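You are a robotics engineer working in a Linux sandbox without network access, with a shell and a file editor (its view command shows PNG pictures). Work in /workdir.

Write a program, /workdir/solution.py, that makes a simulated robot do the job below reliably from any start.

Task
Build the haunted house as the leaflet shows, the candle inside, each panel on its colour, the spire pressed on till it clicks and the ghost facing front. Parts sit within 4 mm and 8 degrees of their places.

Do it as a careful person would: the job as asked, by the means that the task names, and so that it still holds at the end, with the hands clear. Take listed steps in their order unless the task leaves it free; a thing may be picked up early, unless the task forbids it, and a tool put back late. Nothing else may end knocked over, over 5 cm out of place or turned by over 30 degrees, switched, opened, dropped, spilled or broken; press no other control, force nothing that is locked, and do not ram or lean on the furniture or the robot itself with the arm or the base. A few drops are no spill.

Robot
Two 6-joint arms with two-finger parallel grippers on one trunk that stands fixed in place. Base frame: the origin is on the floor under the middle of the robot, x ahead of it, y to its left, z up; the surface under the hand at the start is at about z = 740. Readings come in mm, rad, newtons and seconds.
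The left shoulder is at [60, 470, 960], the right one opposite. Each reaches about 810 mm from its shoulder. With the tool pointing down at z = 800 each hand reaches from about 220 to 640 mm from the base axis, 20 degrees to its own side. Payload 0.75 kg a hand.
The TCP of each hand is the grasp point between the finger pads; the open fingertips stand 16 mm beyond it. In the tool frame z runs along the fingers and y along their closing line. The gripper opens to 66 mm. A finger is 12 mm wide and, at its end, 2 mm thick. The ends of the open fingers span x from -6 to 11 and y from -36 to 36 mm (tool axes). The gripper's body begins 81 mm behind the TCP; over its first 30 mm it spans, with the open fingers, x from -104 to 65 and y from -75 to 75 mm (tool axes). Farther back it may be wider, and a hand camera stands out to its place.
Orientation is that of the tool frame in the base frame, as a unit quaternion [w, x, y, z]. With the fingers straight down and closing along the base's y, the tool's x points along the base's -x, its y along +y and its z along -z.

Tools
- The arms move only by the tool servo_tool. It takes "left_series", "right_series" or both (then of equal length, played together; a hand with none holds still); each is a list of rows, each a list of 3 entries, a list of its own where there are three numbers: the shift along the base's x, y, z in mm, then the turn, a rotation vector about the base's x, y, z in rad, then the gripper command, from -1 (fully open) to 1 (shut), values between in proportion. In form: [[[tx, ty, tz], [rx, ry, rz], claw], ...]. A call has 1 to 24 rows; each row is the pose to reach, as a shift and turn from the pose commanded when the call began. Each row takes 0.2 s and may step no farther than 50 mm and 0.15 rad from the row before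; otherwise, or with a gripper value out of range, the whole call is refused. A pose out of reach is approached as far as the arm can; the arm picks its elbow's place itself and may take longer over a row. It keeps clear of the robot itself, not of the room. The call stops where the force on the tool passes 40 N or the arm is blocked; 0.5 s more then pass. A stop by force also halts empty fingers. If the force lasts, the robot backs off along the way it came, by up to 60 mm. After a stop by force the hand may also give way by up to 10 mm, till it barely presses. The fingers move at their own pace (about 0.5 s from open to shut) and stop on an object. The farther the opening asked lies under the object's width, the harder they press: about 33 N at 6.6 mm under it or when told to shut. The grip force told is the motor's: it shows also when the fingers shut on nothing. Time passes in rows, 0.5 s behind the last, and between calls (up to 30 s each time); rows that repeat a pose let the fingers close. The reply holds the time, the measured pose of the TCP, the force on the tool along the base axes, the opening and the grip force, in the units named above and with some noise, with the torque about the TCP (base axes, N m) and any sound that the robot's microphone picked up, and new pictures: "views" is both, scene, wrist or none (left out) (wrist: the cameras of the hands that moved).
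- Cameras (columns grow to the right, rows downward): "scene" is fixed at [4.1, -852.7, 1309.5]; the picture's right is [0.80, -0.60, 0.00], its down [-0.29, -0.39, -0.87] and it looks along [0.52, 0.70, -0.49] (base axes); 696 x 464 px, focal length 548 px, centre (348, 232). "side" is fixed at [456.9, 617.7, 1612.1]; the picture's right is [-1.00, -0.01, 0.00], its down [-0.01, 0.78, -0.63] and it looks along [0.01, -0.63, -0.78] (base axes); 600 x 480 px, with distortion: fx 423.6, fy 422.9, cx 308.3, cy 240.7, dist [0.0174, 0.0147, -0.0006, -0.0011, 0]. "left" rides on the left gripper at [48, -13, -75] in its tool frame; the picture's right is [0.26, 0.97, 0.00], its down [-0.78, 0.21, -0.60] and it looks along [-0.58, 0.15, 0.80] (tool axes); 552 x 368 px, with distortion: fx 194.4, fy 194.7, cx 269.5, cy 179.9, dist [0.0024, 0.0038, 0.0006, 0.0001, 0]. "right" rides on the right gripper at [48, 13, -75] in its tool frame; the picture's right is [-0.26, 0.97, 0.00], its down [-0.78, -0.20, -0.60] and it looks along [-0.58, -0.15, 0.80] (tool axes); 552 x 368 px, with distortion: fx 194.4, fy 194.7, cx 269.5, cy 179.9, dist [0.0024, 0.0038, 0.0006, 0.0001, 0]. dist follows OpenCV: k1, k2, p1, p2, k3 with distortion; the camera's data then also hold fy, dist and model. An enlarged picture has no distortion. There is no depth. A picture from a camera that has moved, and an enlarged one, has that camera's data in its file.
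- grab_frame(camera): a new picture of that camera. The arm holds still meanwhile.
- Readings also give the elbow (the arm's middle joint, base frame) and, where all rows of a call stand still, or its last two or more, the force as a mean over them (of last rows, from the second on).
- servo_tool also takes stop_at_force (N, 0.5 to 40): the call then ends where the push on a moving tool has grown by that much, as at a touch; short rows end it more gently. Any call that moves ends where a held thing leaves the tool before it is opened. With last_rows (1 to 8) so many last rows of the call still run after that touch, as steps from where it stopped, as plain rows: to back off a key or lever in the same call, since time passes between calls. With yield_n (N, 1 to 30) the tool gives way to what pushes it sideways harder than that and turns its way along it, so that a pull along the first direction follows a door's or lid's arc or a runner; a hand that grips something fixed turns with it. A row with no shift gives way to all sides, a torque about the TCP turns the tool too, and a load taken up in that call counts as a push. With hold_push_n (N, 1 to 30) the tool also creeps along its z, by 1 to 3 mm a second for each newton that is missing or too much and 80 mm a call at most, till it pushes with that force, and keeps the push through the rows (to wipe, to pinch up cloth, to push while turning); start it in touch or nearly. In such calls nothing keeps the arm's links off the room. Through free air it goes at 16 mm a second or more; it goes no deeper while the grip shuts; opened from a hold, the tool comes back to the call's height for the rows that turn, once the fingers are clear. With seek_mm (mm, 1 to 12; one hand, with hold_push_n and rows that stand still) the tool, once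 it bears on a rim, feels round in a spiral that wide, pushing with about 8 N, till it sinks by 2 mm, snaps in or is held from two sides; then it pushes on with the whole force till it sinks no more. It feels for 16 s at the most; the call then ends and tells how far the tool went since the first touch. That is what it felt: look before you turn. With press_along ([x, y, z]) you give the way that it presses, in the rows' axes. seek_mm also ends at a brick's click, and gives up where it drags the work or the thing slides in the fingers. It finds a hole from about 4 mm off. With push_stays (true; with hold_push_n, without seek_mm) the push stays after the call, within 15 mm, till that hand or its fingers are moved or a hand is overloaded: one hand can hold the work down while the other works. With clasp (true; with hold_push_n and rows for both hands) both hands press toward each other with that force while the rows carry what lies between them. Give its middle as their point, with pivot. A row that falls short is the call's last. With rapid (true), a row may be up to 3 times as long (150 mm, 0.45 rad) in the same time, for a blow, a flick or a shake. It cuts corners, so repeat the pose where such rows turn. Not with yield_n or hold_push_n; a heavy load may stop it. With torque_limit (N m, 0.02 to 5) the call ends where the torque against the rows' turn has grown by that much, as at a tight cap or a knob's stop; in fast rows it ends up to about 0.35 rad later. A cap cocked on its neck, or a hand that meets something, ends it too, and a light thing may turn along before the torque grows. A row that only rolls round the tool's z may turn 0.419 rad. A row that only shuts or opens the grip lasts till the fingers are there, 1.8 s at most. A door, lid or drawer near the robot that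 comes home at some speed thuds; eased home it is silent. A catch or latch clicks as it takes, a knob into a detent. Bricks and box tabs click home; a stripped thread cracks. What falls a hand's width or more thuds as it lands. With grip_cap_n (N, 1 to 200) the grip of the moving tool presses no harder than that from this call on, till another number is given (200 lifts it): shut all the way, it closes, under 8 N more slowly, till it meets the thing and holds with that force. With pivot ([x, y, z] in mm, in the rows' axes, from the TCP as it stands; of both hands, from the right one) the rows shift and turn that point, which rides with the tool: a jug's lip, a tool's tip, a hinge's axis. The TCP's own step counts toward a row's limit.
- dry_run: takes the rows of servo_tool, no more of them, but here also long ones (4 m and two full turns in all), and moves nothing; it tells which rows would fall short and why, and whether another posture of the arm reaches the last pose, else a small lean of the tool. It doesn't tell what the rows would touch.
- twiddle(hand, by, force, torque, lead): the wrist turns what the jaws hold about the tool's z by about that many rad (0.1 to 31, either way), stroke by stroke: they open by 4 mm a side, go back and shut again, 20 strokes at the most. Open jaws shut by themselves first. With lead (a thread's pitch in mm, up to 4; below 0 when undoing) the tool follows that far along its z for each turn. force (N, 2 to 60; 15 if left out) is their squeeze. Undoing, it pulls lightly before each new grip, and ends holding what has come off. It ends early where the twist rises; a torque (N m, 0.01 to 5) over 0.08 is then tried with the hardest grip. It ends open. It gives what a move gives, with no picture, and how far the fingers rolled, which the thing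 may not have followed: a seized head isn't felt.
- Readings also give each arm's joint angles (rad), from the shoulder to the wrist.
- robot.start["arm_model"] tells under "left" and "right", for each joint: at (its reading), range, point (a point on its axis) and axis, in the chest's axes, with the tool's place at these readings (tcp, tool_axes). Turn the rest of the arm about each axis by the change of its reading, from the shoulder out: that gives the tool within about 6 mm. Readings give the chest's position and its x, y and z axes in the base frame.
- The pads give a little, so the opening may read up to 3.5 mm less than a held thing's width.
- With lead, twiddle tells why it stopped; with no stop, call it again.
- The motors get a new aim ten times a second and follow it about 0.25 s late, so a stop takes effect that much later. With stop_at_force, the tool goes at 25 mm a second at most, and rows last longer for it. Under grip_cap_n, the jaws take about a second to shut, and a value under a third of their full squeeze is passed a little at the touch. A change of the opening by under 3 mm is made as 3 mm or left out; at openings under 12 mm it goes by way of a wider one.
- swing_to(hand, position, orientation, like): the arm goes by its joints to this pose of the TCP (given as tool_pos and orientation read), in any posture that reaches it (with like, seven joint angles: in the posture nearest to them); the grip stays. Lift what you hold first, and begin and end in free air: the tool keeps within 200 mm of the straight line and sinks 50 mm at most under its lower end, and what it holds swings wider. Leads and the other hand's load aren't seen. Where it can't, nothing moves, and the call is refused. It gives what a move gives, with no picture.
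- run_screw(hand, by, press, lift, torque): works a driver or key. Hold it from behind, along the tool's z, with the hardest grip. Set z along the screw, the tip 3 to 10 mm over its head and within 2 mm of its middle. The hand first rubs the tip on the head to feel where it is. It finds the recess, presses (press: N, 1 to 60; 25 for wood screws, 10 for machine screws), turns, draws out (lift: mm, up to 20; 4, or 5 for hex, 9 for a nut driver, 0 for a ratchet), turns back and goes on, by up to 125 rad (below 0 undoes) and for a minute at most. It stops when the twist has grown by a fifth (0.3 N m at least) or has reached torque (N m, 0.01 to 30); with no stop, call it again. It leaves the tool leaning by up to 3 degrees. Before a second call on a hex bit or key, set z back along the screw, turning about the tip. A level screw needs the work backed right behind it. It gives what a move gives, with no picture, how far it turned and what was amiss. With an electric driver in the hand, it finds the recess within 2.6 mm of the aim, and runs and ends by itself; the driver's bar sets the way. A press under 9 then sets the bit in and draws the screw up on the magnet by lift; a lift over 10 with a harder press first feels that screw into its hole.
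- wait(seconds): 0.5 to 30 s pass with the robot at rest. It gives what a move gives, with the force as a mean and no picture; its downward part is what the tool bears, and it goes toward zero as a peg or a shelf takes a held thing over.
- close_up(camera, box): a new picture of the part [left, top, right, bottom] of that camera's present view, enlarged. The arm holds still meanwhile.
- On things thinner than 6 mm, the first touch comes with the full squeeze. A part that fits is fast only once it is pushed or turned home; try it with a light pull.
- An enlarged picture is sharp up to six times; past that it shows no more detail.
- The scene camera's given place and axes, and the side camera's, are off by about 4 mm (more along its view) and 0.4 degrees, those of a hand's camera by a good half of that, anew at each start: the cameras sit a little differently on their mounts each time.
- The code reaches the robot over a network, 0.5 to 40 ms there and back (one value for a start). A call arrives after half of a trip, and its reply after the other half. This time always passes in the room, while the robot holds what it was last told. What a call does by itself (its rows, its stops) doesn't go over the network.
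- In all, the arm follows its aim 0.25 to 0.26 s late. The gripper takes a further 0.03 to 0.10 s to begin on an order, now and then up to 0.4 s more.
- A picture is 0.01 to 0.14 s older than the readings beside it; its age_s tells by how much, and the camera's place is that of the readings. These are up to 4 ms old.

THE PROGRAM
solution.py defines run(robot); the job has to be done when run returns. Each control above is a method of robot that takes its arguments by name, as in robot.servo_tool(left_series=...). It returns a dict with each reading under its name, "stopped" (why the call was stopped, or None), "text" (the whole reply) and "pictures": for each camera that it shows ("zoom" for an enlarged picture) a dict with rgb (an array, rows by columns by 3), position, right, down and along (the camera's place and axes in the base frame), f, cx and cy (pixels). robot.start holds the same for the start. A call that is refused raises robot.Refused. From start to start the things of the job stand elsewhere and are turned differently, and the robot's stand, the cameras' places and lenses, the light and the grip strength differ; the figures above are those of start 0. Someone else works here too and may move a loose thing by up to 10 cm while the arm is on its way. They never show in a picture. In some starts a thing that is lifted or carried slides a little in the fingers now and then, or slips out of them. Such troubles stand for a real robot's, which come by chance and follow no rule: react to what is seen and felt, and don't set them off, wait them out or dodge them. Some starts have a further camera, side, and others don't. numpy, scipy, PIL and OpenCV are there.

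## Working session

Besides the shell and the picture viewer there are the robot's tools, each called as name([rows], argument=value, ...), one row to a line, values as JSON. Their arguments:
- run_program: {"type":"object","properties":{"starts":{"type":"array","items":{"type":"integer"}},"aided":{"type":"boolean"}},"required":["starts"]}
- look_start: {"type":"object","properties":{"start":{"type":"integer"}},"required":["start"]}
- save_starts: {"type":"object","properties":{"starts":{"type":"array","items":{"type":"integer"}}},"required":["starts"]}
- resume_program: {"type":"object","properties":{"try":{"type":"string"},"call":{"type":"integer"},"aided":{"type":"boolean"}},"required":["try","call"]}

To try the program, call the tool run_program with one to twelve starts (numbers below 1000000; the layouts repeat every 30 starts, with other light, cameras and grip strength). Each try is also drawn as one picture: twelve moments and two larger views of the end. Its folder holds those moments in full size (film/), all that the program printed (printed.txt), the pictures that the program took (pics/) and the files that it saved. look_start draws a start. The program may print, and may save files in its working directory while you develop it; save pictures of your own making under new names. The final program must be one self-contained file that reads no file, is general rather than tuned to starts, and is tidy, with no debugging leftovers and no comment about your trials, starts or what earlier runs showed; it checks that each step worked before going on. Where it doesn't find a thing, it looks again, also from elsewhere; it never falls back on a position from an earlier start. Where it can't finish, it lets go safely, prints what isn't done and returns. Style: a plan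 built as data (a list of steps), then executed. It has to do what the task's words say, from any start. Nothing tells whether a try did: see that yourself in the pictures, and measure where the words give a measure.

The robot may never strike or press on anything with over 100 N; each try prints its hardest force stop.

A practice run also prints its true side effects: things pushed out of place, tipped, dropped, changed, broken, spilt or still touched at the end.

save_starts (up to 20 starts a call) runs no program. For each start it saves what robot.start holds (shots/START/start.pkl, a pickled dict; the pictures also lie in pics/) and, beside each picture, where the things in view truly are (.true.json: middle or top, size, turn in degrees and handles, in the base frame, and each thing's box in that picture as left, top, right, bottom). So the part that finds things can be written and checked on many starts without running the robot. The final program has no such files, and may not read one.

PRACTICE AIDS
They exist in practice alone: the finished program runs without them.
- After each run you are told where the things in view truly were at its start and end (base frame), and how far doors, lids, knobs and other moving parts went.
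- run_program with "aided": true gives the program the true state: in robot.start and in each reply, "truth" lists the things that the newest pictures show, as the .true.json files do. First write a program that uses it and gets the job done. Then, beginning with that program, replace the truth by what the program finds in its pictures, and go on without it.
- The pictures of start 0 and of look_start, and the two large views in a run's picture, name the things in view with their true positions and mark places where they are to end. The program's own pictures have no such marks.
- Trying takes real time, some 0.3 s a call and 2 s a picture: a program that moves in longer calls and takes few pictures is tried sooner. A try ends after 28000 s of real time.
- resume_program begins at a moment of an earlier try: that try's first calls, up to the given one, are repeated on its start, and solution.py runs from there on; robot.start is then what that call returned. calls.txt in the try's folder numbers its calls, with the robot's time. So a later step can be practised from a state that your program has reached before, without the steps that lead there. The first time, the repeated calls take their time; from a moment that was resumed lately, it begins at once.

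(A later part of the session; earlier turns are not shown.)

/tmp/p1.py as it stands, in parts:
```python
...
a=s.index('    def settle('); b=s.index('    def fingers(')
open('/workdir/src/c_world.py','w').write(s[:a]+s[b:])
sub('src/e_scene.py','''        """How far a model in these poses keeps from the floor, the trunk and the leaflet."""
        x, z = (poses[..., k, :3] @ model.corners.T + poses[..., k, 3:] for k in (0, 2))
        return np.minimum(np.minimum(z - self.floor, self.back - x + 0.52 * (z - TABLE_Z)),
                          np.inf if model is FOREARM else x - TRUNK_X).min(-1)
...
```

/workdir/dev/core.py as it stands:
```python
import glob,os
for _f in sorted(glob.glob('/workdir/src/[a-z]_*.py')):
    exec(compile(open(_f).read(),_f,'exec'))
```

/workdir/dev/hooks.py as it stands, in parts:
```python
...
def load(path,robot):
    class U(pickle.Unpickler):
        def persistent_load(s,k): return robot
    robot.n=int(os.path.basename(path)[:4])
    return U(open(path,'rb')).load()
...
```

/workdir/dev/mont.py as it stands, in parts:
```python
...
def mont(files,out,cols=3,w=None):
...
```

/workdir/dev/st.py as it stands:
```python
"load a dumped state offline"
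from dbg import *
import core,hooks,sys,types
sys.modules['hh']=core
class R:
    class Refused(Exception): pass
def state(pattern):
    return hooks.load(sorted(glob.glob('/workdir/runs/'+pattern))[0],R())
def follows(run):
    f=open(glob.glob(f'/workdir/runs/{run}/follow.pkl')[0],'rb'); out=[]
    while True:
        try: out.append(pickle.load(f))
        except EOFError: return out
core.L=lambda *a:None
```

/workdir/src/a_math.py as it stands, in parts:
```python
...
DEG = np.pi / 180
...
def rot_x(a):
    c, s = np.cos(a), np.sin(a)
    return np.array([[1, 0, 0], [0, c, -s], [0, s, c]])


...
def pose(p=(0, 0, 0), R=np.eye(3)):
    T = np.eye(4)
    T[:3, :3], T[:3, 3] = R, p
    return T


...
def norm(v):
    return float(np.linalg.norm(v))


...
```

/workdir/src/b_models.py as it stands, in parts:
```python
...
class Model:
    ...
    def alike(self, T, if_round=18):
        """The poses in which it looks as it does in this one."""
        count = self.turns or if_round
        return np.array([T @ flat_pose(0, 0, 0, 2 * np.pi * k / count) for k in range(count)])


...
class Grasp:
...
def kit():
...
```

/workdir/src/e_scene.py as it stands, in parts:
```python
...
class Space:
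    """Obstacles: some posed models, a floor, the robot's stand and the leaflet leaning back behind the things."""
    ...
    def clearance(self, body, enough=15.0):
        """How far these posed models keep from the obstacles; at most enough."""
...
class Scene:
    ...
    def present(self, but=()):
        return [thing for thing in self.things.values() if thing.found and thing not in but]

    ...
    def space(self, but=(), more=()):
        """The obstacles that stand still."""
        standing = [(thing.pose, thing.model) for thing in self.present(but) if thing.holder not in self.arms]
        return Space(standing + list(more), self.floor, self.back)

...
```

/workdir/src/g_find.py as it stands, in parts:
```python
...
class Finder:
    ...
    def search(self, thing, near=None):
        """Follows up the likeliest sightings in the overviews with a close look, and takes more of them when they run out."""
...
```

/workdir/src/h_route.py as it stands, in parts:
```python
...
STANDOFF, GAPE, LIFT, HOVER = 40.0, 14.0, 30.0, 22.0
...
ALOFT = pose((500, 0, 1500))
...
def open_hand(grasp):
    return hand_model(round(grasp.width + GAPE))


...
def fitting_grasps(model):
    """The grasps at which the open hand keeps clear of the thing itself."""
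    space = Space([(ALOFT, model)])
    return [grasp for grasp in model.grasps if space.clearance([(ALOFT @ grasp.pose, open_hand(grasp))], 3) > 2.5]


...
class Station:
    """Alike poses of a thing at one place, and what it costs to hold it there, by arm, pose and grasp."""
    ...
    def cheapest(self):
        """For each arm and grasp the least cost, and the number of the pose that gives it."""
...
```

```bash
cd /workdir; grep -v "^ *[0-9]*   p[0-9]\|miss [0-9]\|   at " runs/024_start61/log.txt | sed -n '/slide panel/,$p' | cut -c1-170 | head -70
```

```text
 559 ===== slide panel rack 265 cpu 33
 561 tow [-28.   14.    0.    0.    0.   11.9] 132.27593389392004
 586 reach miss [-1.1 -0.4  1.9] [ 0.1  0.4 -0.2]
 592 reach miss [ 0.5 -1.5  0.1] [0.1 0.2 0.1]
 596 grip 5.1 [ 0.5 -0.   0.1  0.   0.1 -0. ]
 602 towed [-13.4   0.8   0. ] [-16.3   0.2   0. ] 10.107359801648313 [ 9.6 -4.6  0.5]
 616 tow [-14.   7.   0.   0.   0.   8.] 73.54405669478214
 634 reach miss [ 0.4 -0.9  0.5] [0.1 0.2 0.1]
 637 grip 5.1 [ 0.5 -0.   0.5  0.   0.2 -0. ]
 641 towed [-4.  -1.6 -0. ] [-8.2 -4.7  0. ] 6.512471506145241 [ 8.7 -3.3 -1. ]
 745 search panel rack False
 772 search panel rack True
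 774 tow [0. 0. 0. 0. 0. 0.] 0.0
 774 ===== install yellow panel 356 cpu 50
 774 route yellow panel 9.8 [('left', array([288.,  39., 969.])), ('right', array([ 368., -121.,  772.]))]
 789 reach miss [ 0.3 -0.3  0.7] [-0.2 -0.  -0.1]
 792 grip 3.0 [ 0.3 -0.   0.7  0.  -0.2  0. ]
 796 lifted [-1.1 -1.5 29.9] [ 6.8  0.3 -2. ]
 834 reach miss [ 0.8 -0.9 -0.5] [-0.1  0.2 -0.1]
 837 grip 3.0 [ 0.8 -0.  -0.5  0.  -0.   0. ]
 929 TROUBLE the yellow panel does not go in
 929 route yellow panel 1.7 [('right', array([ 368., -121.,  772.]))]
 985 PLACED yellow panel [-0.  -0.3 -0.1  0.1  0.1 -0. ]
 986 ===== install green panel 452 cpu 55
 986 route green panel 0.4 [('left', array([319., -70., 772.]))]
1000 reach miss [-0.3 -0.7  1.6] [-0.2 -0.  -0.2]
1004 grip 3.0 [-0.3 -0.   1.6  0.  -0.3  0. ]
1012 lifted [-1.4  0.1 30.3] [-0.2  0.4 -3.5]
1080 PLACED green panel [-0.2  0.  -0.7  0.1 -0.2 -0.1]
1080 ===== install orange panel 488 cpu 57
1080 route orange panel 2.7 [('left', array([419., -71., 772.]))]
1099 reach miss [-0.3 -1.2  1.4] [0.  0.1 0.1]
1102 grip 3.0 [-0.3 -0.   1.4  0.   0.  -0. ]
1105 lifted [-0.6 -0.1 28.3] [-0.5  0.3 -2.7]
1131 TROUBLE the left arm cannot follow its line
1131 route orange panel inf [('left', array([420., -71., 772.]))]
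1131 TROUBLE there is no way to move the orange panel
1131 route orange panel inf [('left', array([420., -71., 772.]))]
1131 TROUBLE there is no way to move the orange panel
1131 route orange panel inf [('left', array([420., -71., 772.]))]
1131 TROUBLE there is no way to move the orange panel
1131 route orange panel inf [('left', array([420., -71., 772.]))]
1131 TROUBLE there is no way to move the orange panel
1131 route orange panel inf [('left', array([420., -71., 772.]))]
1131 TROUBLE there is no way to move the orange panel
1132 route orange panel inf [('left', array([420., -71., 772.]))]
1132 TROUBLE there is no way to move the orange panel
1132 route orange panel 0.2 [('left', array([591., 282., 746.]))]
1171   SOUND heard: thud, thud
1193 END 519 cpu 63
```

View /workdir/runs/024_start61/film.png

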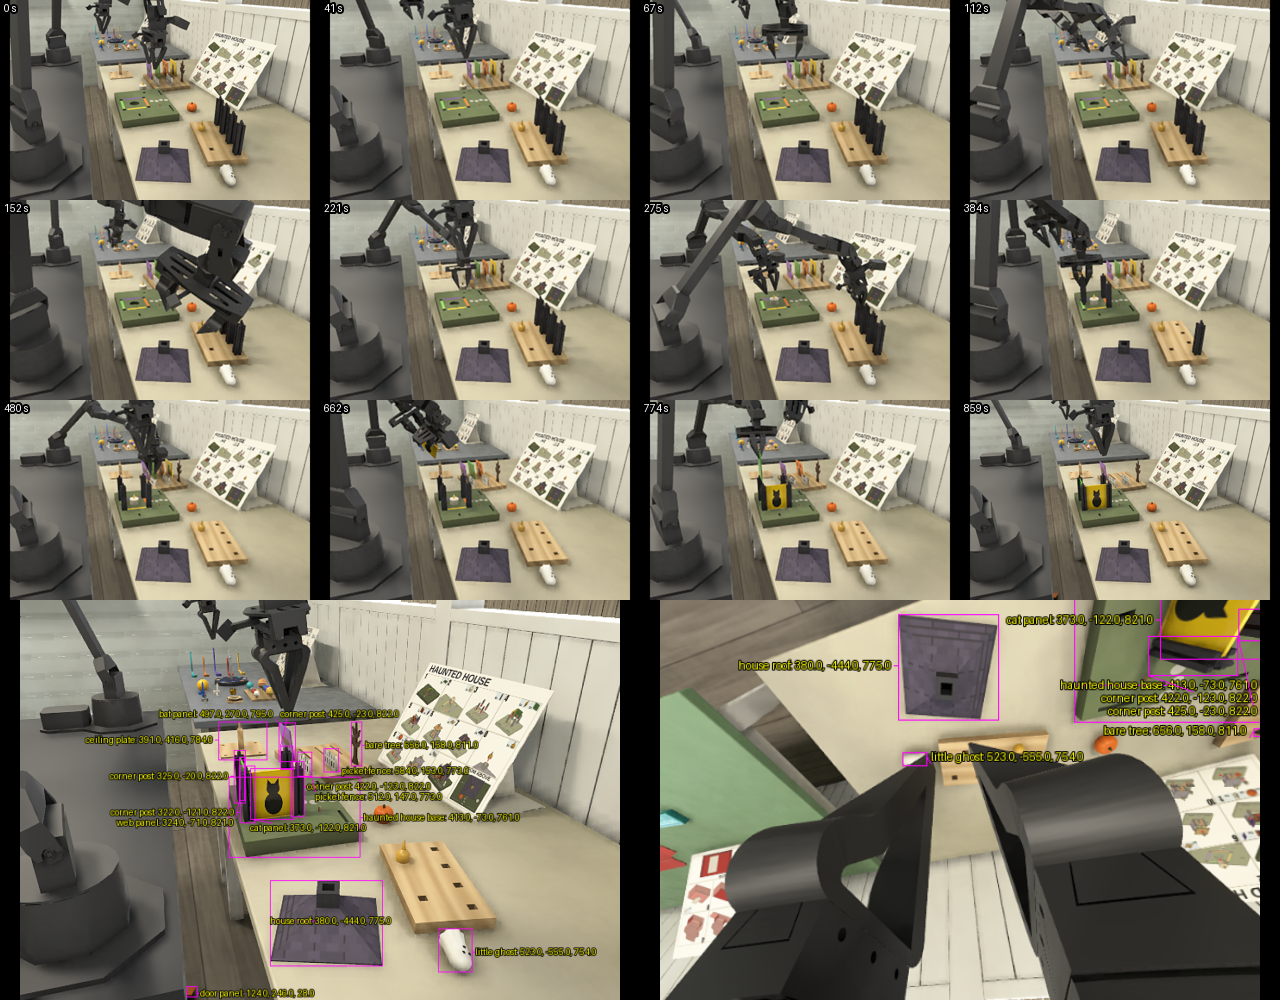

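```bash
cd /workdir && awk '$1>=596 && $1<=775' runs/024_start61/log.txt | cut -c1-150 | head -60; echo ......; awk '$1>=837 && $1<=935' runs/024_start61/log.txt | grep -v "  p[0-9]" | cut -c1-150 | head -70; echo .....;  awk '$1>=1105' runs/024_start61/log.txt | grep -v "route\|no way" | cut -c1-150 | head -40
```

```text
 596 grip 5.1 [ 0.5 -0.   0.1  0.   0.1 -0. ]
 602 towed [-13.4   0.8   0. ] [-16.3   0.2   0. ] 10.107359801648313 [ 9.6 -4.6  0.5]
 614   p93 l panel rack sh 0.71 n 182 su 12 [11.1 -8.7  0.6 -0.  -0.2 -7.4]
 616 tow [-14.   7.   0.   0.   0.   8.] 73.54405669478214
 626   p94 l panel rack sh 0.77 n 102 su 0 [-0.3 -0.8 -0.  -0.   0.1 -0.2]
 626   p94 l fence 1 sh 0.92 n 95 su 1 [-0.1  0.7 -0.2  0.  -0.   0.5]
 629   p95 l panel rack sh 0.43 n 67 su 0 [-0.1 -0.1 -0.4  0.   0.1 -0.1]
 629   p95 l panel rack sh 0.33 n 67 su 0 [-0.1 -0.1 -0.4  0.   0.1 -0.1]
 629   p95 l fence 1 sh 0.96 n 132 su 0 [-0.4 -0.1 -0.3  0.   0.1  0.1]
 631   p96 l panel rack sh 1.00 n 55 su 0 [ 0.2 -0.2 -0.2  0.   0.  -0.1]
 631   p96 l fence 1 sh 0.94 n 158 su 0 [ 0.1  0.2  0.2 -0.  -0.1 -0. ]
 634 reach miss [ 0.4 -0.9  0.5] [0.1 0.2 0.1]
 637 grip 5.1 [ 0.5 -0.   0.5  0.   0.2 -0. ]
 641 towed [-4.  -1.6 -0. ] [-8.2 -4.7  0. ] 6.512471506145241 [ 8.7 -3.3 -1. ]
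 653   p97 l panel rack sh 0.39 n 221 su 6 [ 7.8 -3.3  0.9 -0.2 -0.1 -5.1]
 654   p97 l panel rack sh 0.39 n 221 su 5 [ 7.8 -3.3  0.9 -0.2 -0.1 -5.1]
 654   p97 l panel rack sh 0.39 n 221 su 3 [ 7.8 -3.3  0.9 -0.3 -0.1 -5.1]
 654   p97 l panel rack sh 0.30 n 183 su 7 [ 1.9  3.3  1.  -0.1 -2.4  1.3]
 654   p97 l panel rack sh 0.31 n 169 su 4 [ 5.4  6.6  0.8 -0.5  0.1  7.3]
 654   p97 l panel rack sh 0.07 n 37 su 3 [ -1.    1.6  -0.    0.   -0.1 -12.5]
 659   p98 l panel rack sh 0.34 n 154 su 13 [ 7.9 -2.9  0.1 -0.1  0.1 -5. ]
 659   p98 l panel rack sh 0.34 n 153 su 7 [ 7.9 -3.   0.  -0.1  0.1 -5. ]
 659   p98 l panel rack sh 0.34 n 152 su 2 [ 7.9 -3.   0.  -0.1  0.1 -5.1]
 659   p98 l panel rack sh 0.45 n 259 su 6 [  2.8 -12.5   0.9   0.1  -1.    1.5]
 659   p98 l panel rack sh 0.15 n 122 su 10 [13.3 13.2 -0.4 -0.2  0.6  5.2]
 659   p98 l panel rack sh 0.17 n 86 su 6 [-1.6 10.  -0.4 -0.6 -1.7  0.8]
 672   p100 l panel rack sh 0.32 n 137 su 7 [ 0.3 -2.4 -1.1 -0.7 -2.1  0.9]
 672   p100 l panel rack sh 0.11 n 41 su 3 [-0.5  7.8  0.1 -1.   0.2 -1.4]
 672   p100 l panel rack sh 0.08 n 85 su 4 [ 3.5  9.6  0.  -0.2  0.2  7.9]
 679   p101 l panel rack sh 0.48 n 203 su 4 [ 2.7 -3.3 -1.  -1.1 -1.3 -2.2]
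 679   p101 l panel rack sh 0.11 n 62 su 2 [ 5.5  2.5  0.6  0.9  0.5 -2. ]
 679   p101 l panel rack sh 0.09 n 39 su 3 [ 2.2 -7.6  0.4 -0.4  0.7  4.5]
 691   p103 l panel rack sh 0.56 n 214 su 6 [-11.5   5.   -0.8   0.3  -0.2  -7.5]
 691   p103 l panel rack sh 0.12 n 80 su 2 [ 2.5  1.6  0.2  0.1  0.2 -8.6]
 691   p103 l panel rack sh 0.18 n 69 su 8 [-10.   -1.2  -0.1  -0.1  -0.6  15.4]
 708   p106 l panel rack sh 0.28 n 191 su 11 [ 1.3 -9.4 -1.6 -0.3 -2.4  2.3]
 708   p106 l panel rack sh 0.14 n 108 su 11 [13.4 10.6 -0.6 -0.1  1.7  5.7]
 708   p106 l panel rack sh 0.09 n 50 su 3 [-5.8  1.  -0.4  0.2  0.2 -9.2]
 740   p111 l panel rack sh 0.57 n 179 su 18 [-10.3 -20.8   1.1   0.3  -1.2 -10.5]
 740   p111 l panel rack sh 0.41 n 164 su 23 [-13.3 -25.4   1.   -0.1  -0.1  -7.8]
 740   p111 l panel rack sh 0.11 n 27 su 4 [  3.3 -11.6   0.3   0.5  -0.2   2.8]
 745 search panel rack False
 757   p114 l panel rack sh 0.39 n 160 su 6 [-4.   0.3 -0.9 -0.6 -2.   5.5]
 757   p114 l panel rack sh 0.13 n 54 su 5 [ 2.7 11.8 -0.3  0.8  0.1  5.2]
 757   p114 l panel rack sh 0.10 n 88 su 19 [15.1 19.   0.  -0.2 -0.  14.3]
 762   p115 l panel rack sh 0.69 n 375 su 5 [ 2.2 -3.6  1.6 -0.1 -0.1 -8.6]
 762   p115 l panel rack sh 0.08 n 70 su 8 [ 12.   -8.4   0.   -0.1   0.3 -12. ]
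 762   p115 l panel rack sh 0.20 n 85 su 4 [ 3.4 -5.6 -0.1  0.1 -0.6 11. ]
 763   p115 l panel rack sh 0.99 n 269 su 1 [-0.5 -0.5  0.7  0.1 -0.  -0.1]
 772   p116 l panel rack sh 0.57 n 259 su 4 [ 1.6  1.8  0.4 -0.3 -0.1 -0.1]
 772 search panel rack True
 774 tow [0. 0. 0. 0. 0. 0.] 0.0
 774 ===== install yellow panel 356 cpu 50
 774 route yellow panel 9.8 [('left', array([288.,  39., 969.])), ('right', array([ 368., -121.,  772.]))]
......
 837 grip 3.0 [ 0.8 -0.  -0.5  0.  -0.   0. ]
 866 miss 16 [  0.2  -0.9 -16. ] [-0.1  0.3 -0. ]
 869 miss 10 [  0.5  -0.4 -10. ] [ 0.   0.2 -0.2]
 871 miss 6 [-0.3 -1.8 -5.7] [-0.1  0.2 -0.2]
 872 miss 3 [ 0.4 -1.5 -4.2] [-0.1 -0.   0. ]
 877 miss 16 [ -1.2   0.6 -13.7] [0.1 0.  0.1]
 880 miss 10 [  0.3   0.  -10. ] [-0.  -0.   0.1]
 882 miss 6 [-0.8 -0.7 -5.8] [-0.1  0.2  0.1]
 883 miss 3 [-0.6 -1.7 -2.8] [-0.2 -0.  -0.1]
 887 miss 16 [ -0.8  -0.8 -18.1] [-0.1  0.1  0. ]
 891 miss 10 [-7.3 -0.9 -9.8] [-0.   4.6  0. ]
 896 miss 6 [ -3.1  -2.1 -12.7] [-0.7  0.8 -0.2]
 899 miss 3 [ -3.9  -1.7 -10.2] [-0.8  0.9  0.1]
 904 miss 16 [  0.3   0.2 -15. ] [ 0.  -0.2 -0. ]
 906 miss 10 [-8.1 -0.2 -9.1] [0.1 5.4 0.1]
 912 miss 6 [ -2.4  -0.8 -12.4] [-0.7  0.7  0.1]
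 915 miss 3 [ -2.5  -1.6 -10.9] [-0.8  0.8  0.1]
 919 miss 16 [ -0.1   0.2 -15.9] [-0.1  0.1 -0.3]
 922 miss 10 [-3.8  0.2 -9.3] [ 0.1  3.  -0.3]
 925 miss 6 [ 0.  -0.4 -5.9] [ 0.1 -0.  -0.2]
 926 miss 3 [-1.5 -1.5 -5.3] [-0.2  0.1  0. ]
 929 TROUBLE the yellow panel does not go in
 929 route yellow panel 1.7 [('right', array([ 368., -121.,  772.]))]
.....
1105 lifted [-0.6 -0.1 28.3] [-0.5  0.3 -2.7]
1106   p157 l orange panel sh 0.25 n 37 su 5 [-0.5 -7.  -2.4 -5.4  0.   0.5]
1106   p157 l orange panel sh 0.03 n 2 su 0 [ 0.1  0.6  0.1  0.2 -0.  -0.1]
1106   p157 l orange panel sh 0.03 n 5 su 6 [ 6.1 -8.2 -7.1 -8.7 -2.   2.3]
1130   p158 r base sh 0.86 n 86 su 1 [ 0.9 -0.1  0.3 -0.  -0.1  0.1]
1130   p158 r post 1 sh 0.78 n 65 su 0 [ 0.2  0.2 -0.   0.   0.  -0. ]
1130   p158 r post 2 sh 0.85 n 69 su 0 [-0.   0.3  0.1  0.   0.1 -0.1]
1130   p158 r orange panel sh 0.60 n 88 su 12 [  1.5 -14.3  -2.6  -9.4  -1.2   0.9]
1131   p159 l base sh 0.96 n 49 su 0 [-0.3 -0.  -0.   0.   0.  -0. ]
1131   p159 l post 1 sh 0.79 n 8 su 0 [-0.2 -0.1  0.1 -0.  -0.  -0. ]
1131   p159 l post 2 sh 0.00 n 0 su 0 [0. 0. 0. 0. 0. 0.]
1131   p159 l orange panel sh 0.20 n 43 su 1 [-0.5 -0.6  0.7 -0.2  0.5 -0.3]
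1131 TROUBLE the left arm cannot follow its line
1153   p160 r panel rack sh 0.99 n 103 su 2 [ 0.3 -2.  -1.7 -0.1  0.1 -0.1]
1153   p160 r orange panel sh 0.00 n 0 su 0 [0. 0. 0. 0. 0. 0.]
1153   p160 r orange panel sh 0.00 n 0 su 0 [0. 0. 0. 0. 0. 0.]
1153   p160 r orange panel sh 0.00 n 0 su 0 [0. 0. 0. 0. 0. 0.]
1153   p161 l panel rack sh 0.86 n 126 su 0 [ 0.2  0.   0.3 -0.  -0.   0. ]
1153   p161 l orange panel sh 0.23 n 34 su 2 [-0.7 -0.7  1.4  0.5  0.6 -0. ]
1153   p161 l orange panel sh 0.24 n 35 su 1 [-0.7 -3.4  2.2 -1.   0.8  0.2]
1153   p161 l orange panel sh 0.21 n 40 su 1 [  3.3 -16.3   2.1  -8.9  -1.4  -1.5]
1171   SOUND heard: thud, thud
1193 END 519 cpu 63
```

```bash
cd /workdir && cat dev/mont.py; grep -n "def saved" -A12 dev/dbg.py; python - <<'E'
import sys; sys.path.insert(0,'dev')
import cv2
from mont import mont
mont([cv2.imread('runs/024_start61/fit/%03d.jpg'%n) for n in (97,156,157,158,159,161)],'v/a.png',3,640)
E
```

```text
import sys,cv2,numpy as np
def mont(files,out,cols=3,w=None):
    ims=[cv2.imread(f) if isinstance(f,str) else f for f in files]
    if w: ims=[cv2.resize(i,(w,int(i.shape[0]*w/i.shape[1])),interpolation=cv2.INTER_AREA if w<i.shape[1] else cv2.INTER_CUBIC) for i in ims]
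    H=max(i.shape[0] for i in ims);W=max(i.shape[1] for i in ims)
    rows=(len(ims)+cols-1)//cols
    o=np.zeros((rows*H,cols*W,3),np.uint8)
    for k,i in enumerate(ims):
        o[k//cols*H:k//cols*H+i.shape[0],k%cols*W:k%cols*W+i.shape[1]]=i
        if isinstance(files[k],str): cv2.putText(o,files[k][-30:],(k%cols*W+3,k//cols*H+14),0,0.45,(0,0,255),1)
    cv2.imwrite(out,o)
if __name__=='__main__':
    mont(sys.argv[4:],sys.argv[1],int(sys.argv[2]),int(sys.argv[3]) or None)
35:def saved(run,n):
36-    import types
37-    d=pickle.load(open(glob.glob(f'/workdir/runs/{run}/fit/{n:03d}.pkl')[0],'rb')); d['rgb']=cv2.imdecode(d['rgb'],1); p=Still(d); p.arm=types.SimpleNamespace(balance=np.zeros(3))
38-    p.hands=[(None,T,fingers_model(round(o)) if h==d['side'] else hand_model(round(o))) for h,(T,o,q) in d['hands'].items()]
39-    return p
```

View /workdir/v/a.png

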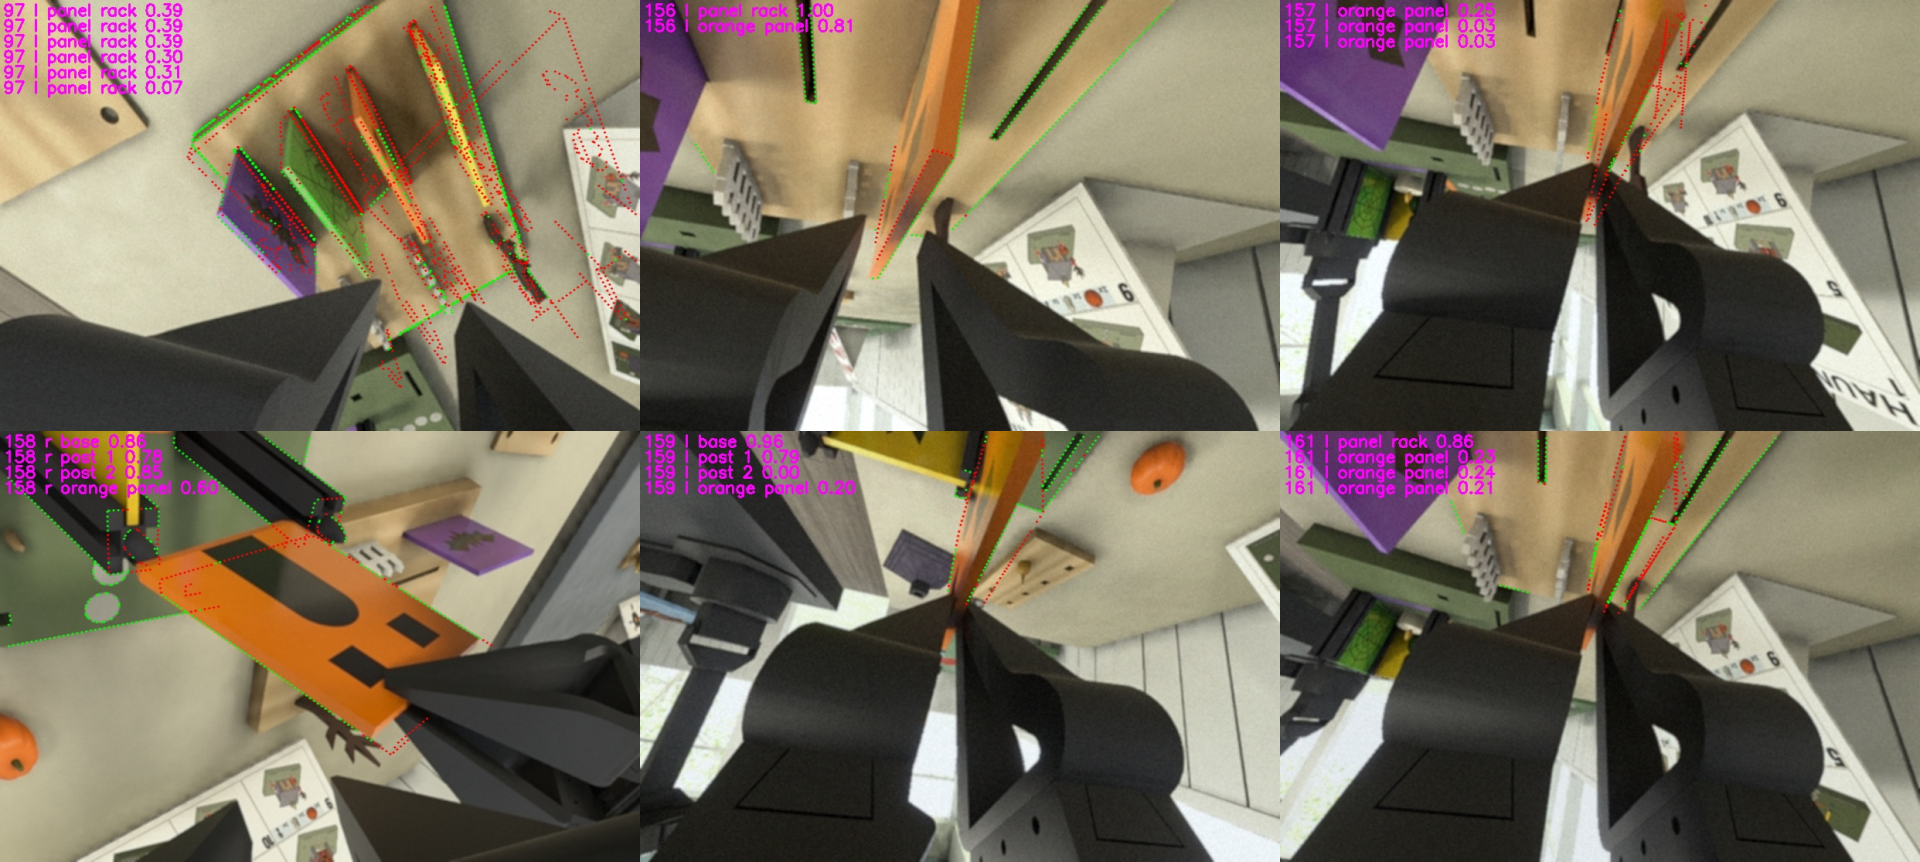

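```bash
cd /workdir && cat > dev/slides.py <<'E'
import re,glob,sys,numpy as np
for run in sorted(glob.glob('/workdir/runs/'+sys.argv[1])):
    held=None; out=[]; part=None
    for l in open(run+'/log.txt'):
        m=re.search(r'===== (\w+) (.*?) \d+ cpu',l)
        if m: part=m[2]; held=False
        if ' lifted ' in l: held=True; k=0
        if 'PLACED' in l: held=False
        if '   at 0' in l: held=False
        m=re.search(r'p(\d+) (\w) (.*) sh ([\d.]+) n (\d+) su (\d+) \[(.*)\]',l)
        if m and held and m[3]==part and float(m[4])>.7 and int(m[5])>30:
            x=np.array(m[7].split(),float); k+=1
            if np.linalg.norm(x[3:])>2.5 or np.linalg.norm(x[:3])>4.5: out.append('%s#%d(%.0fmm,%.0f°)'%(part[:3]+part[-1],k,np.linalg.norm(x[:3]),np.linalg.norm(x[3:])))
    print(run[-11:],' '.join(out))
E
python dev/slides.py '02[34]*'
```

```text
/023_start1 
023_start10 
023_start11 
023_start12 
023_start13 
023_start14 
023_start15 
/023_start2 
/023_start3 
/023_start5 
/023_start6 oral#1(8mm,5°)
/023_start9 
024_start61 yell#12(6mm,4°) yell#14(7mm,5°) yell#16(4mm,3°)
024_start64 spie#2(1mm,3°)
024_start65 grel#2(5mm,4°)
024_start77 roof#2(5mm,1°)
024_start80 oral#1(3mm,3°)
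024_start86 
```

```bash
cd /workdir && grep -v "^ *[0-9]*   p[0-9]\|miss [0-9]\|   at " runs/024_start64/log.txt | sed -n '/slide base/,/install post 1/p;/install spire/,$p' | cut -c1-170 | head -50;  sed -n '/install spire/,$p' runs/024_start64/log.txt | grep "pumpkin" | head -20
```

```text
 251 ===== slide base 111 cpu 18
 259 tow [-90.3  57.7   0.   -0.    0.   -3.2] 19.61206488546702
 262 route pumpkin 1.4 [('left', array([390., 100., 772.]))]
 285 reach miss [ 0.  -0.4  1. ] [-0. -0. -0.]
 288 grip 37.7 [ 0. -0.  1.  0. -0.  0.]
 292 lifted [ 1.1 -0.9 30.4] [-0.4  0.4 -2.7]
 346 reach miss [ 1.  -0.2  0.8] [-0.1 -0.1  0.1]
 349 grip 36.0 [ 1.  -0.   0.8  0.   0.  -0. ]
 357 towed [-90.   59.9   0. ] [-85.8  58.6   0. ] -3.0930444647979813 [ 2.7 -8.1  2.9]
 371 tow [0. 0. 0. 0. 0. 0.] 0.0
 371 ===== install post 1 163 cpu 35
1245 ===== install spire 554 cpu 60
1246 route spire 3.4 [('right', array([333.,  49., 948.]))]
1270 reach miss [ 0.9 -0.1  1.1] [ 0.2  0.2 -0.1]
1272 grip 21.5 [ 0.9 -0.   1.1  0.   0.3  0. ]
1274 lifted [ 0.4 -0.8 30.6] [ 2.7  2.  -2.7]
1315   SOUND heard: snap
1315 press 12 [329.5  48.3 970.1] [ 0.1  0.1 14.3] True
1325 PLACED spire [-0.1  0.  -0.3 -0.1  0.1 -0. ]
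1325 ===== install pumpkin 587 cpu 63
1325 route pumpkin 11.2 [('left', array([577.,   0., 740.])), ('right', array([419., -17., 772.]))]
1344 reach miss [-1.3 -1.5  0.8] [ 0.2  0.2 -0.1]
1347 grip 37.4 [-1.3 -0.   0.8  0.  -0.  -0. ]
1351 lifted [-0.   0.2 29.2] [-1.2  0.1 -3.1]
1396 route pumpkin 4.5 [('right', array([419., -17., 772.]))]
1410 TROUBLE the pumpkin is not where it was
1433 route pumpkin inf [('left', array([419., -17., 772.]))]
1435 route pumpkin inf [('left', array([367., 150., 772.]))]
1435 TROUBLE there is no way to move the pumpkin
1435 route pumpkin inf [('left', array([419., -17., 772.]))]
1437 route pumpkin inf [('left', array([367., 150., 772.]))]
1437 TROUBLE there is no way to move the pumpkin
1438 route pumpkin inf [('left', array([419., -17., 772.]))]
1439 route pumpkin inf [('left', array([367., 150., 772.]))]
1439 TROUBLE there is no way to move the pumpkin
1440 route pumpkin inf [('left', array([419., -17., 772.]))]
1442 route pumpkin inf [('left', array([367., 150., 772.]))]
1442 TROUBLE there is no way to move the pumpkin
1442 route pumpkin inf [('left', array([419., -17., 772.]))]
1444 route pumpkin inf [('left', array([367., 150., 772.]))]
1444 TROUBLE there is no way to move the pumpkin
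1461 END 637 cpu 79
1325 ===== install pumpkin 587 cpu 63
1325 route pumpkin 11.2 [('left', array([577.,   0., 740.])), ('right', array([419., -17., 772.]))]
1336   p180 l pumpkin sh 0.86 n 99 su 2 [ 0.9 -0.6  0.3 -0.3  0.4 -0.2]
1339   p181 l pumpkin sh 0.87 n 97 su 1 [ 0.6  0.3  0.6 -0.2  0.1 -0.2]
1341   p182 l pumpkin sh 0.81 n 89 su 0 [ 0.1  0.   0.2 -0.1 -0.1 -0.1]
1352   p183 l pumpkin sh 0.75 n 44 su 5 [ 1.6  1.9 -0.4 -0.7  1.8 -0. ]
1378   p184 r pumpkin sh 0.90 n 36 su 3 [-1.5  2.7  1.2  1.   0.7  0.1]
1379   p185 l pumpkin sh 0.77 n 49 su 0 [-0.2  0.4 -0.3 -0.  -0.3  0. ]
1384   p186 r pumpkin sh 0.87 n 42 su 0 [0.1 0.5 0.3 0.6 0.5 0.1]
1384   p187 l pumpkin sh 0.76 n 50 su 0 [-0.1  0.2  0.1  0.3 -0.  -0. ]
1394   p188 r pumpkin sh 0.75 n 80 su 0 [ 0.5 -0.1 -0.5  0.3 -0.1  0.3]
1395   p189 l pumpkin sh 0.71 n 83 su 1 [ 0.2  1.3 -0.2 -0.3 -0.  -0.2]
1396 route pumpkin 4.5 [('right', array([419., -17., 772.]))]
1407   p190 r pumpkin sh 0.78 n 87 su 0 [-0.5 -0.1 -0.1  0.3 -0.  -0. ]
1409   p191 r pumpkin sh 0.00 n 0 su 0 [0. 0. 0. 0. 0. 0.]
1410   p191 r pumpkin sh 0.00 n 0 su 0 [0. 0. 0. 0. 0. 0.]
1410   p191 r pumpkin sh 0.00 n 0 su 0 [0. 0. 0. 0. 0. 0.]
1410 TROUBLE the pumpkin is not where it was
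1425   p192 l pumpkin sh 0.00 n 0 su 0 [0. 0. 0. 0. 0. 0.]
1425   p192 l pumpkin sh 0.00 n 0 su 0 [0. 0. 0. 0. 0. 0.]
```

View /workdir/runs/024_start64/film.png

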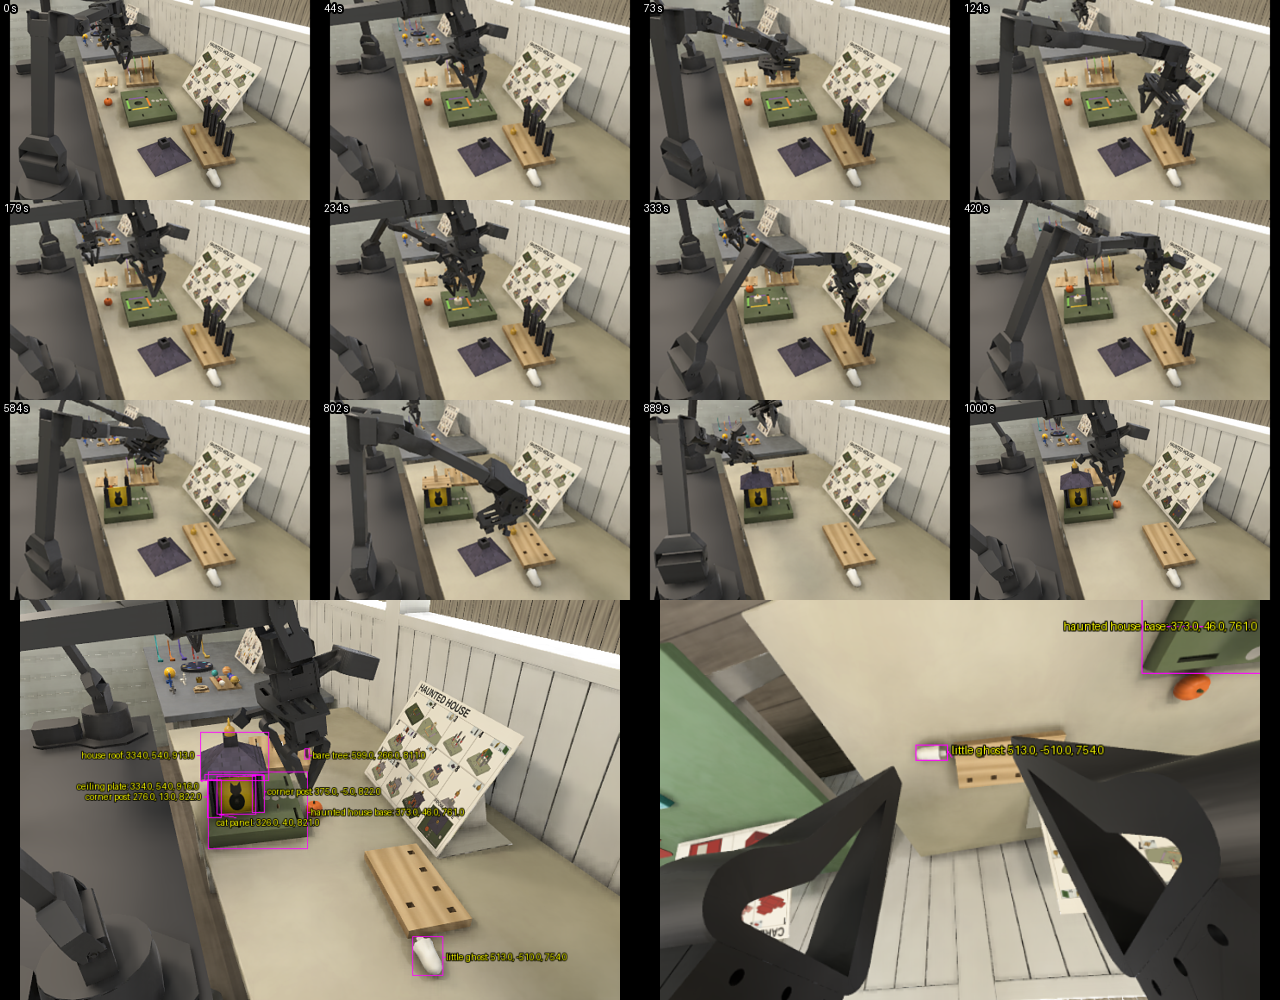

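```bash
cd /workdir && python - <<'E'
import sys; sys.path.insert(0,'dev')
import cv2
from mont import mont
mont([cv2.imread('runs/024_start64/fit/%03d.jpg'%n) for n in (188,190,191,192)],'v/a.png',2,640)
E
awk '$1>=1407 && $1<=1433' runs/024_start64/log.txt; cd dev; python - <<'E'
from st import *
import pickle
for n in (190,191,192):
    d=pickle.load(open(f'/workdir/runs/024_start64/fit/{n}.pkl','rb')); print(d['side'],d['T'][:3,3].round(),d['hands'][d['side']][0][:3,2:].T.round(2).tolist(),d['things']['pumpkin'][:3,3].round(),d['things']['base'][:3,3].round())
E
```

```text
1407   p190 r pumpkin sh 0.78 n 87 su 0 [-0.5 -0.1 -0.1  0.3 -0.  -0. ]
1409   p191 r pumpkin sh 0.00 n 0 su 0 [0. 0. 0. 0. 0. 0.]
1410   p191 r pumpkin sh 0.00 n 0 su 0 [0. 0. 0. 0. 0. 0.]
1410   p191 r pumpkin sh 0.00 n 0 su 0 [0. 0. 0. 0. 0. 0.]
1410 TROUBLE the pumpkin is not where it was
1425   p192 l pumpkin sh 0.00 n 0 su 0 [0. 0. 0. 0. 0. 0.]
1425   p192 l pumpkin sh 0.00 n 0 su 0 [0. 0. 0. 0. 0. 0.]
1425   p192 l pumpkin sh 0.00 n 0 su 0 [0. 0. 0. 0. 0. 0.]
1433   p193 l pumpkin sh 0.00 n 0 su 0 [0. 0. 0. 0. 0. 0.]
1433   p193 l pumpkin sh 0.00 n 0 su 0 [0. 0. 0. 0. 0. 0.]
1433   p193 l pumpkin sh 0.00 n 0 su 0 [0. 0. 0. 0. 0. 0.]
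1433   p193 l pumpkin sh 0.84 n 27 su 4 [ -5.1 -11.4   0.4   0.   -0.1  -0.4]
1433   p193 l pumpkin sh 0.90 n 27 su 5 [-14.1  -1.2   0.2  -0.   -0.1   0.1]
1433   p193 l pumpkin sh 0.87 n 26 su 0 [-0. -0. -0.  0. -0. -0.]
1433 route pumpkin inf [('left', array([419., -17., 772.]))]
right [ 478. -146.  845.] [[0.38, 0.67, -0.64], [532.08, -76.02, 833.91]] [577.   0. 739.] [373.  42. 772.]
right [505. -99. 800.] [[0.38, 0.67, -0.64], [559.02, -28.52, 789.64]] [577.   0. 739.] [373.  42. 772.]
left [498. 139. 939.] [[0.35, -0.14, -0.92], [567.05, 126.65, 891.81]] [577.   0. 739.] [373.  42. 772.]
```

View /workdir/v/a.png

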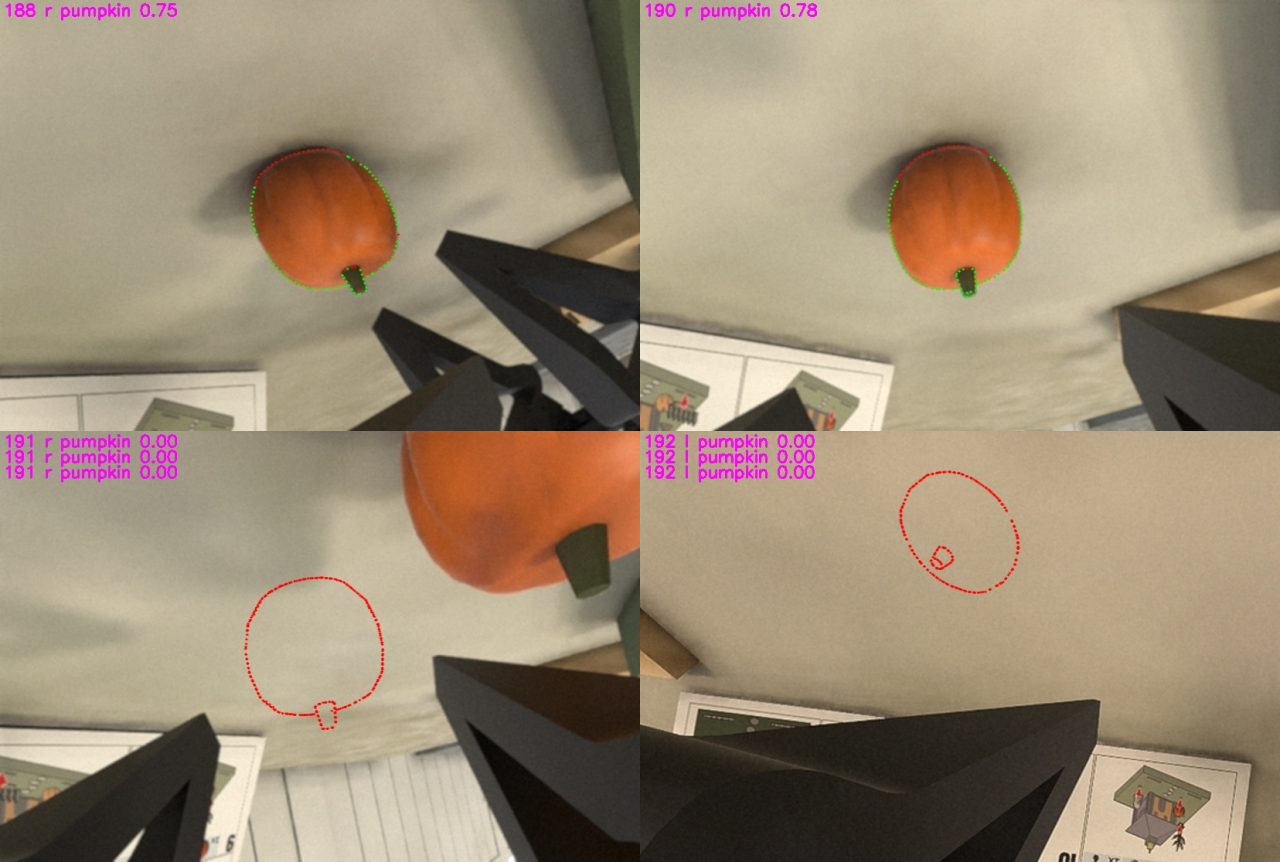

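```bash
cd /workdir/dev && cat > t54.py <<'E'
from st import *
import sys,time
b=state('024_start64/state/*install_pumpkin*'); sc=b.scene; t=sc.things['pumpkin']; m=t.model=kit()[t.name]
sp=sc.space(but=[t]); others=Space([(o.pose,o.model) for o in sc.present([t])],0)
def leaned(gs,a): return [Grasp(pose((0,0,17),rot_x(a*DEG))@pose((0,0,-17))@g.pose,g.width,.5) for g in gs]
g0=fitting_grasps(m); own=Space([(ALOFT,m)])
g1=[g for a in(-18,18) for g in leaned(g0[::2],a) if own.clearance([(ALOFT@g.pose,open_hand(g))],3)>2.5]; print(len(g0),len(g1))
for y in range(120,-161,-40):
    row=[]
    for x in range(480,661,20):
        T=pose((x,y,740))
        if others.clearance([(T,m)])<0: row.append('    #    '); continue
        row.append('%4.1f/%4.1f'%tuple(Station(sc.arms,g,m.alike(T),LIFT,sp).cheapest()[0].min() for g in(g0,g1)))
    print('%4d'%y,' '.join(row))
E
python t54.py; cd ..;  grep -v "^ *[0-9]*   p[0-9]\|miss [0-9]\|   at " runs/024_start65/log.txt | grep -B4 -A3 TROUBLE | cut -c1-150; grep -B5 -A3 "TROUBLE" runs/024_start77/log.txt | cut -c1-150;
```

```text
15 16
 120     #         #      inf/ inf  1.0/ inf  1.2/ inf  1.2/ inf  1.3/ inf  1.3/ inf  1.4/ inf  1.4/ inf
  80     #         #      inf/ inf  1.2/ inf  1.2/ inf  1.2/ inf  1.3/ inf  1.4/ inf  1.6/ inf  inf/ inf
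  40     #         #      2.3/ inf  1.3/ inf  1.3/ inf  1.3/ inf  1.6/ inf  1.9/ inf  inf/ inf  inf/ inf
   0     #      inf/ inf  inf/ inf  1.2/ inf  1.7/ inf  1.8/ inf  inf/ inf  inf/ inf  inf/ inf  inf/ inf
 -40     #      inf/ inf  1.3/ inf  1.3/ inf  1.2/ inf  1.4/ inf  1.6/ inf  1.8/ inf  inf/ inf  inf/ inf
 -80     #      1.1/ inf  1.2/ inf  1.2/ inf  1.2/ inf  1.2/ inf  1.2/ inf  1.3/ inf  1.6/ inf  inf/ inf
-120  0.7/ inf  0.9/ inf  1.0/ inf  1.0/ inf  1.2/ inf  1.2/ inf  1.2/ inf  1.3/ inf  1.3/ inf  1.5/ inf
-160  0.7/ inf  0.7/ inf  0.7/ inf  1.0/ inf  1.0/ inf  1.2/ inf  1.2/ inf  1.2/ inf  1.3/ inf  1.4/ inf
1349 lifted [ 0.6 -0.7 30.8] [ 4.5 -1.1 -1.5]
1407 PLACED pumpkin [ 0.1 -0.1  0.3 -0.4  0.1  0.2]
1407 ===== install ghost 656 cpu 68
1436 route ghost 0.5 [('right', array([357., -16., 772.]))]
1438 TROUBLE the left arm finds no free way
1438 route ghost 1.3 [('right', array([357., -16., 772.]))]
1440 TROUBLE the left arm finds no free way
1441 route ghost 1.7 [('right', array([357., -16., 772.]))]
1476 reach miss [ 0.9 -0.3 -0.4] [-0.2 -0.3 -0.3]
1478 grip 27.0 [ 1.  -0.  -0.4 -0.   0.2  0. ]
 809   p111 l green panel sh 0.91 n 30 su 0 [ 0.3 -0.2  0.  -0.  -0.1 -0.2]
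 820   p112 r green panel sh 0.77 n 62 su 5 [ 1.9  1.4  3.1  0.3 -0.1  0.4]
 823   p113 r green panel sh 0.54 n 55 su 4 [ 0.7 -1.3  2.  -0.2 -0.  -0.3]
 823   p113 r green panel sh 0.56 n 58 su 2 [-1.  -2.7  3.2 -0.5  0.  -0.6]
 823   p113 r green panel sh 0.25 n 34 su 2 [ 3.6  0.7  1.7 -0.1 -2.1  5.5]
 823 TROUBLE the green panel is not where it was
 823 route green panel 8.6 [('left', array([ 380.,    9., 1072.])), ('right', array([ 389., -138.,  772.]))]
 835   p114 l green panel sh 0.94 n 32 su 0 [-0.  -0.1 -0.2  0.   0.1 -0.3]
 843   p115 r green panel sh 0.98 n 57 su 2 [-1.2  0.1 -1.4  0.4  0.1  0.1]
```

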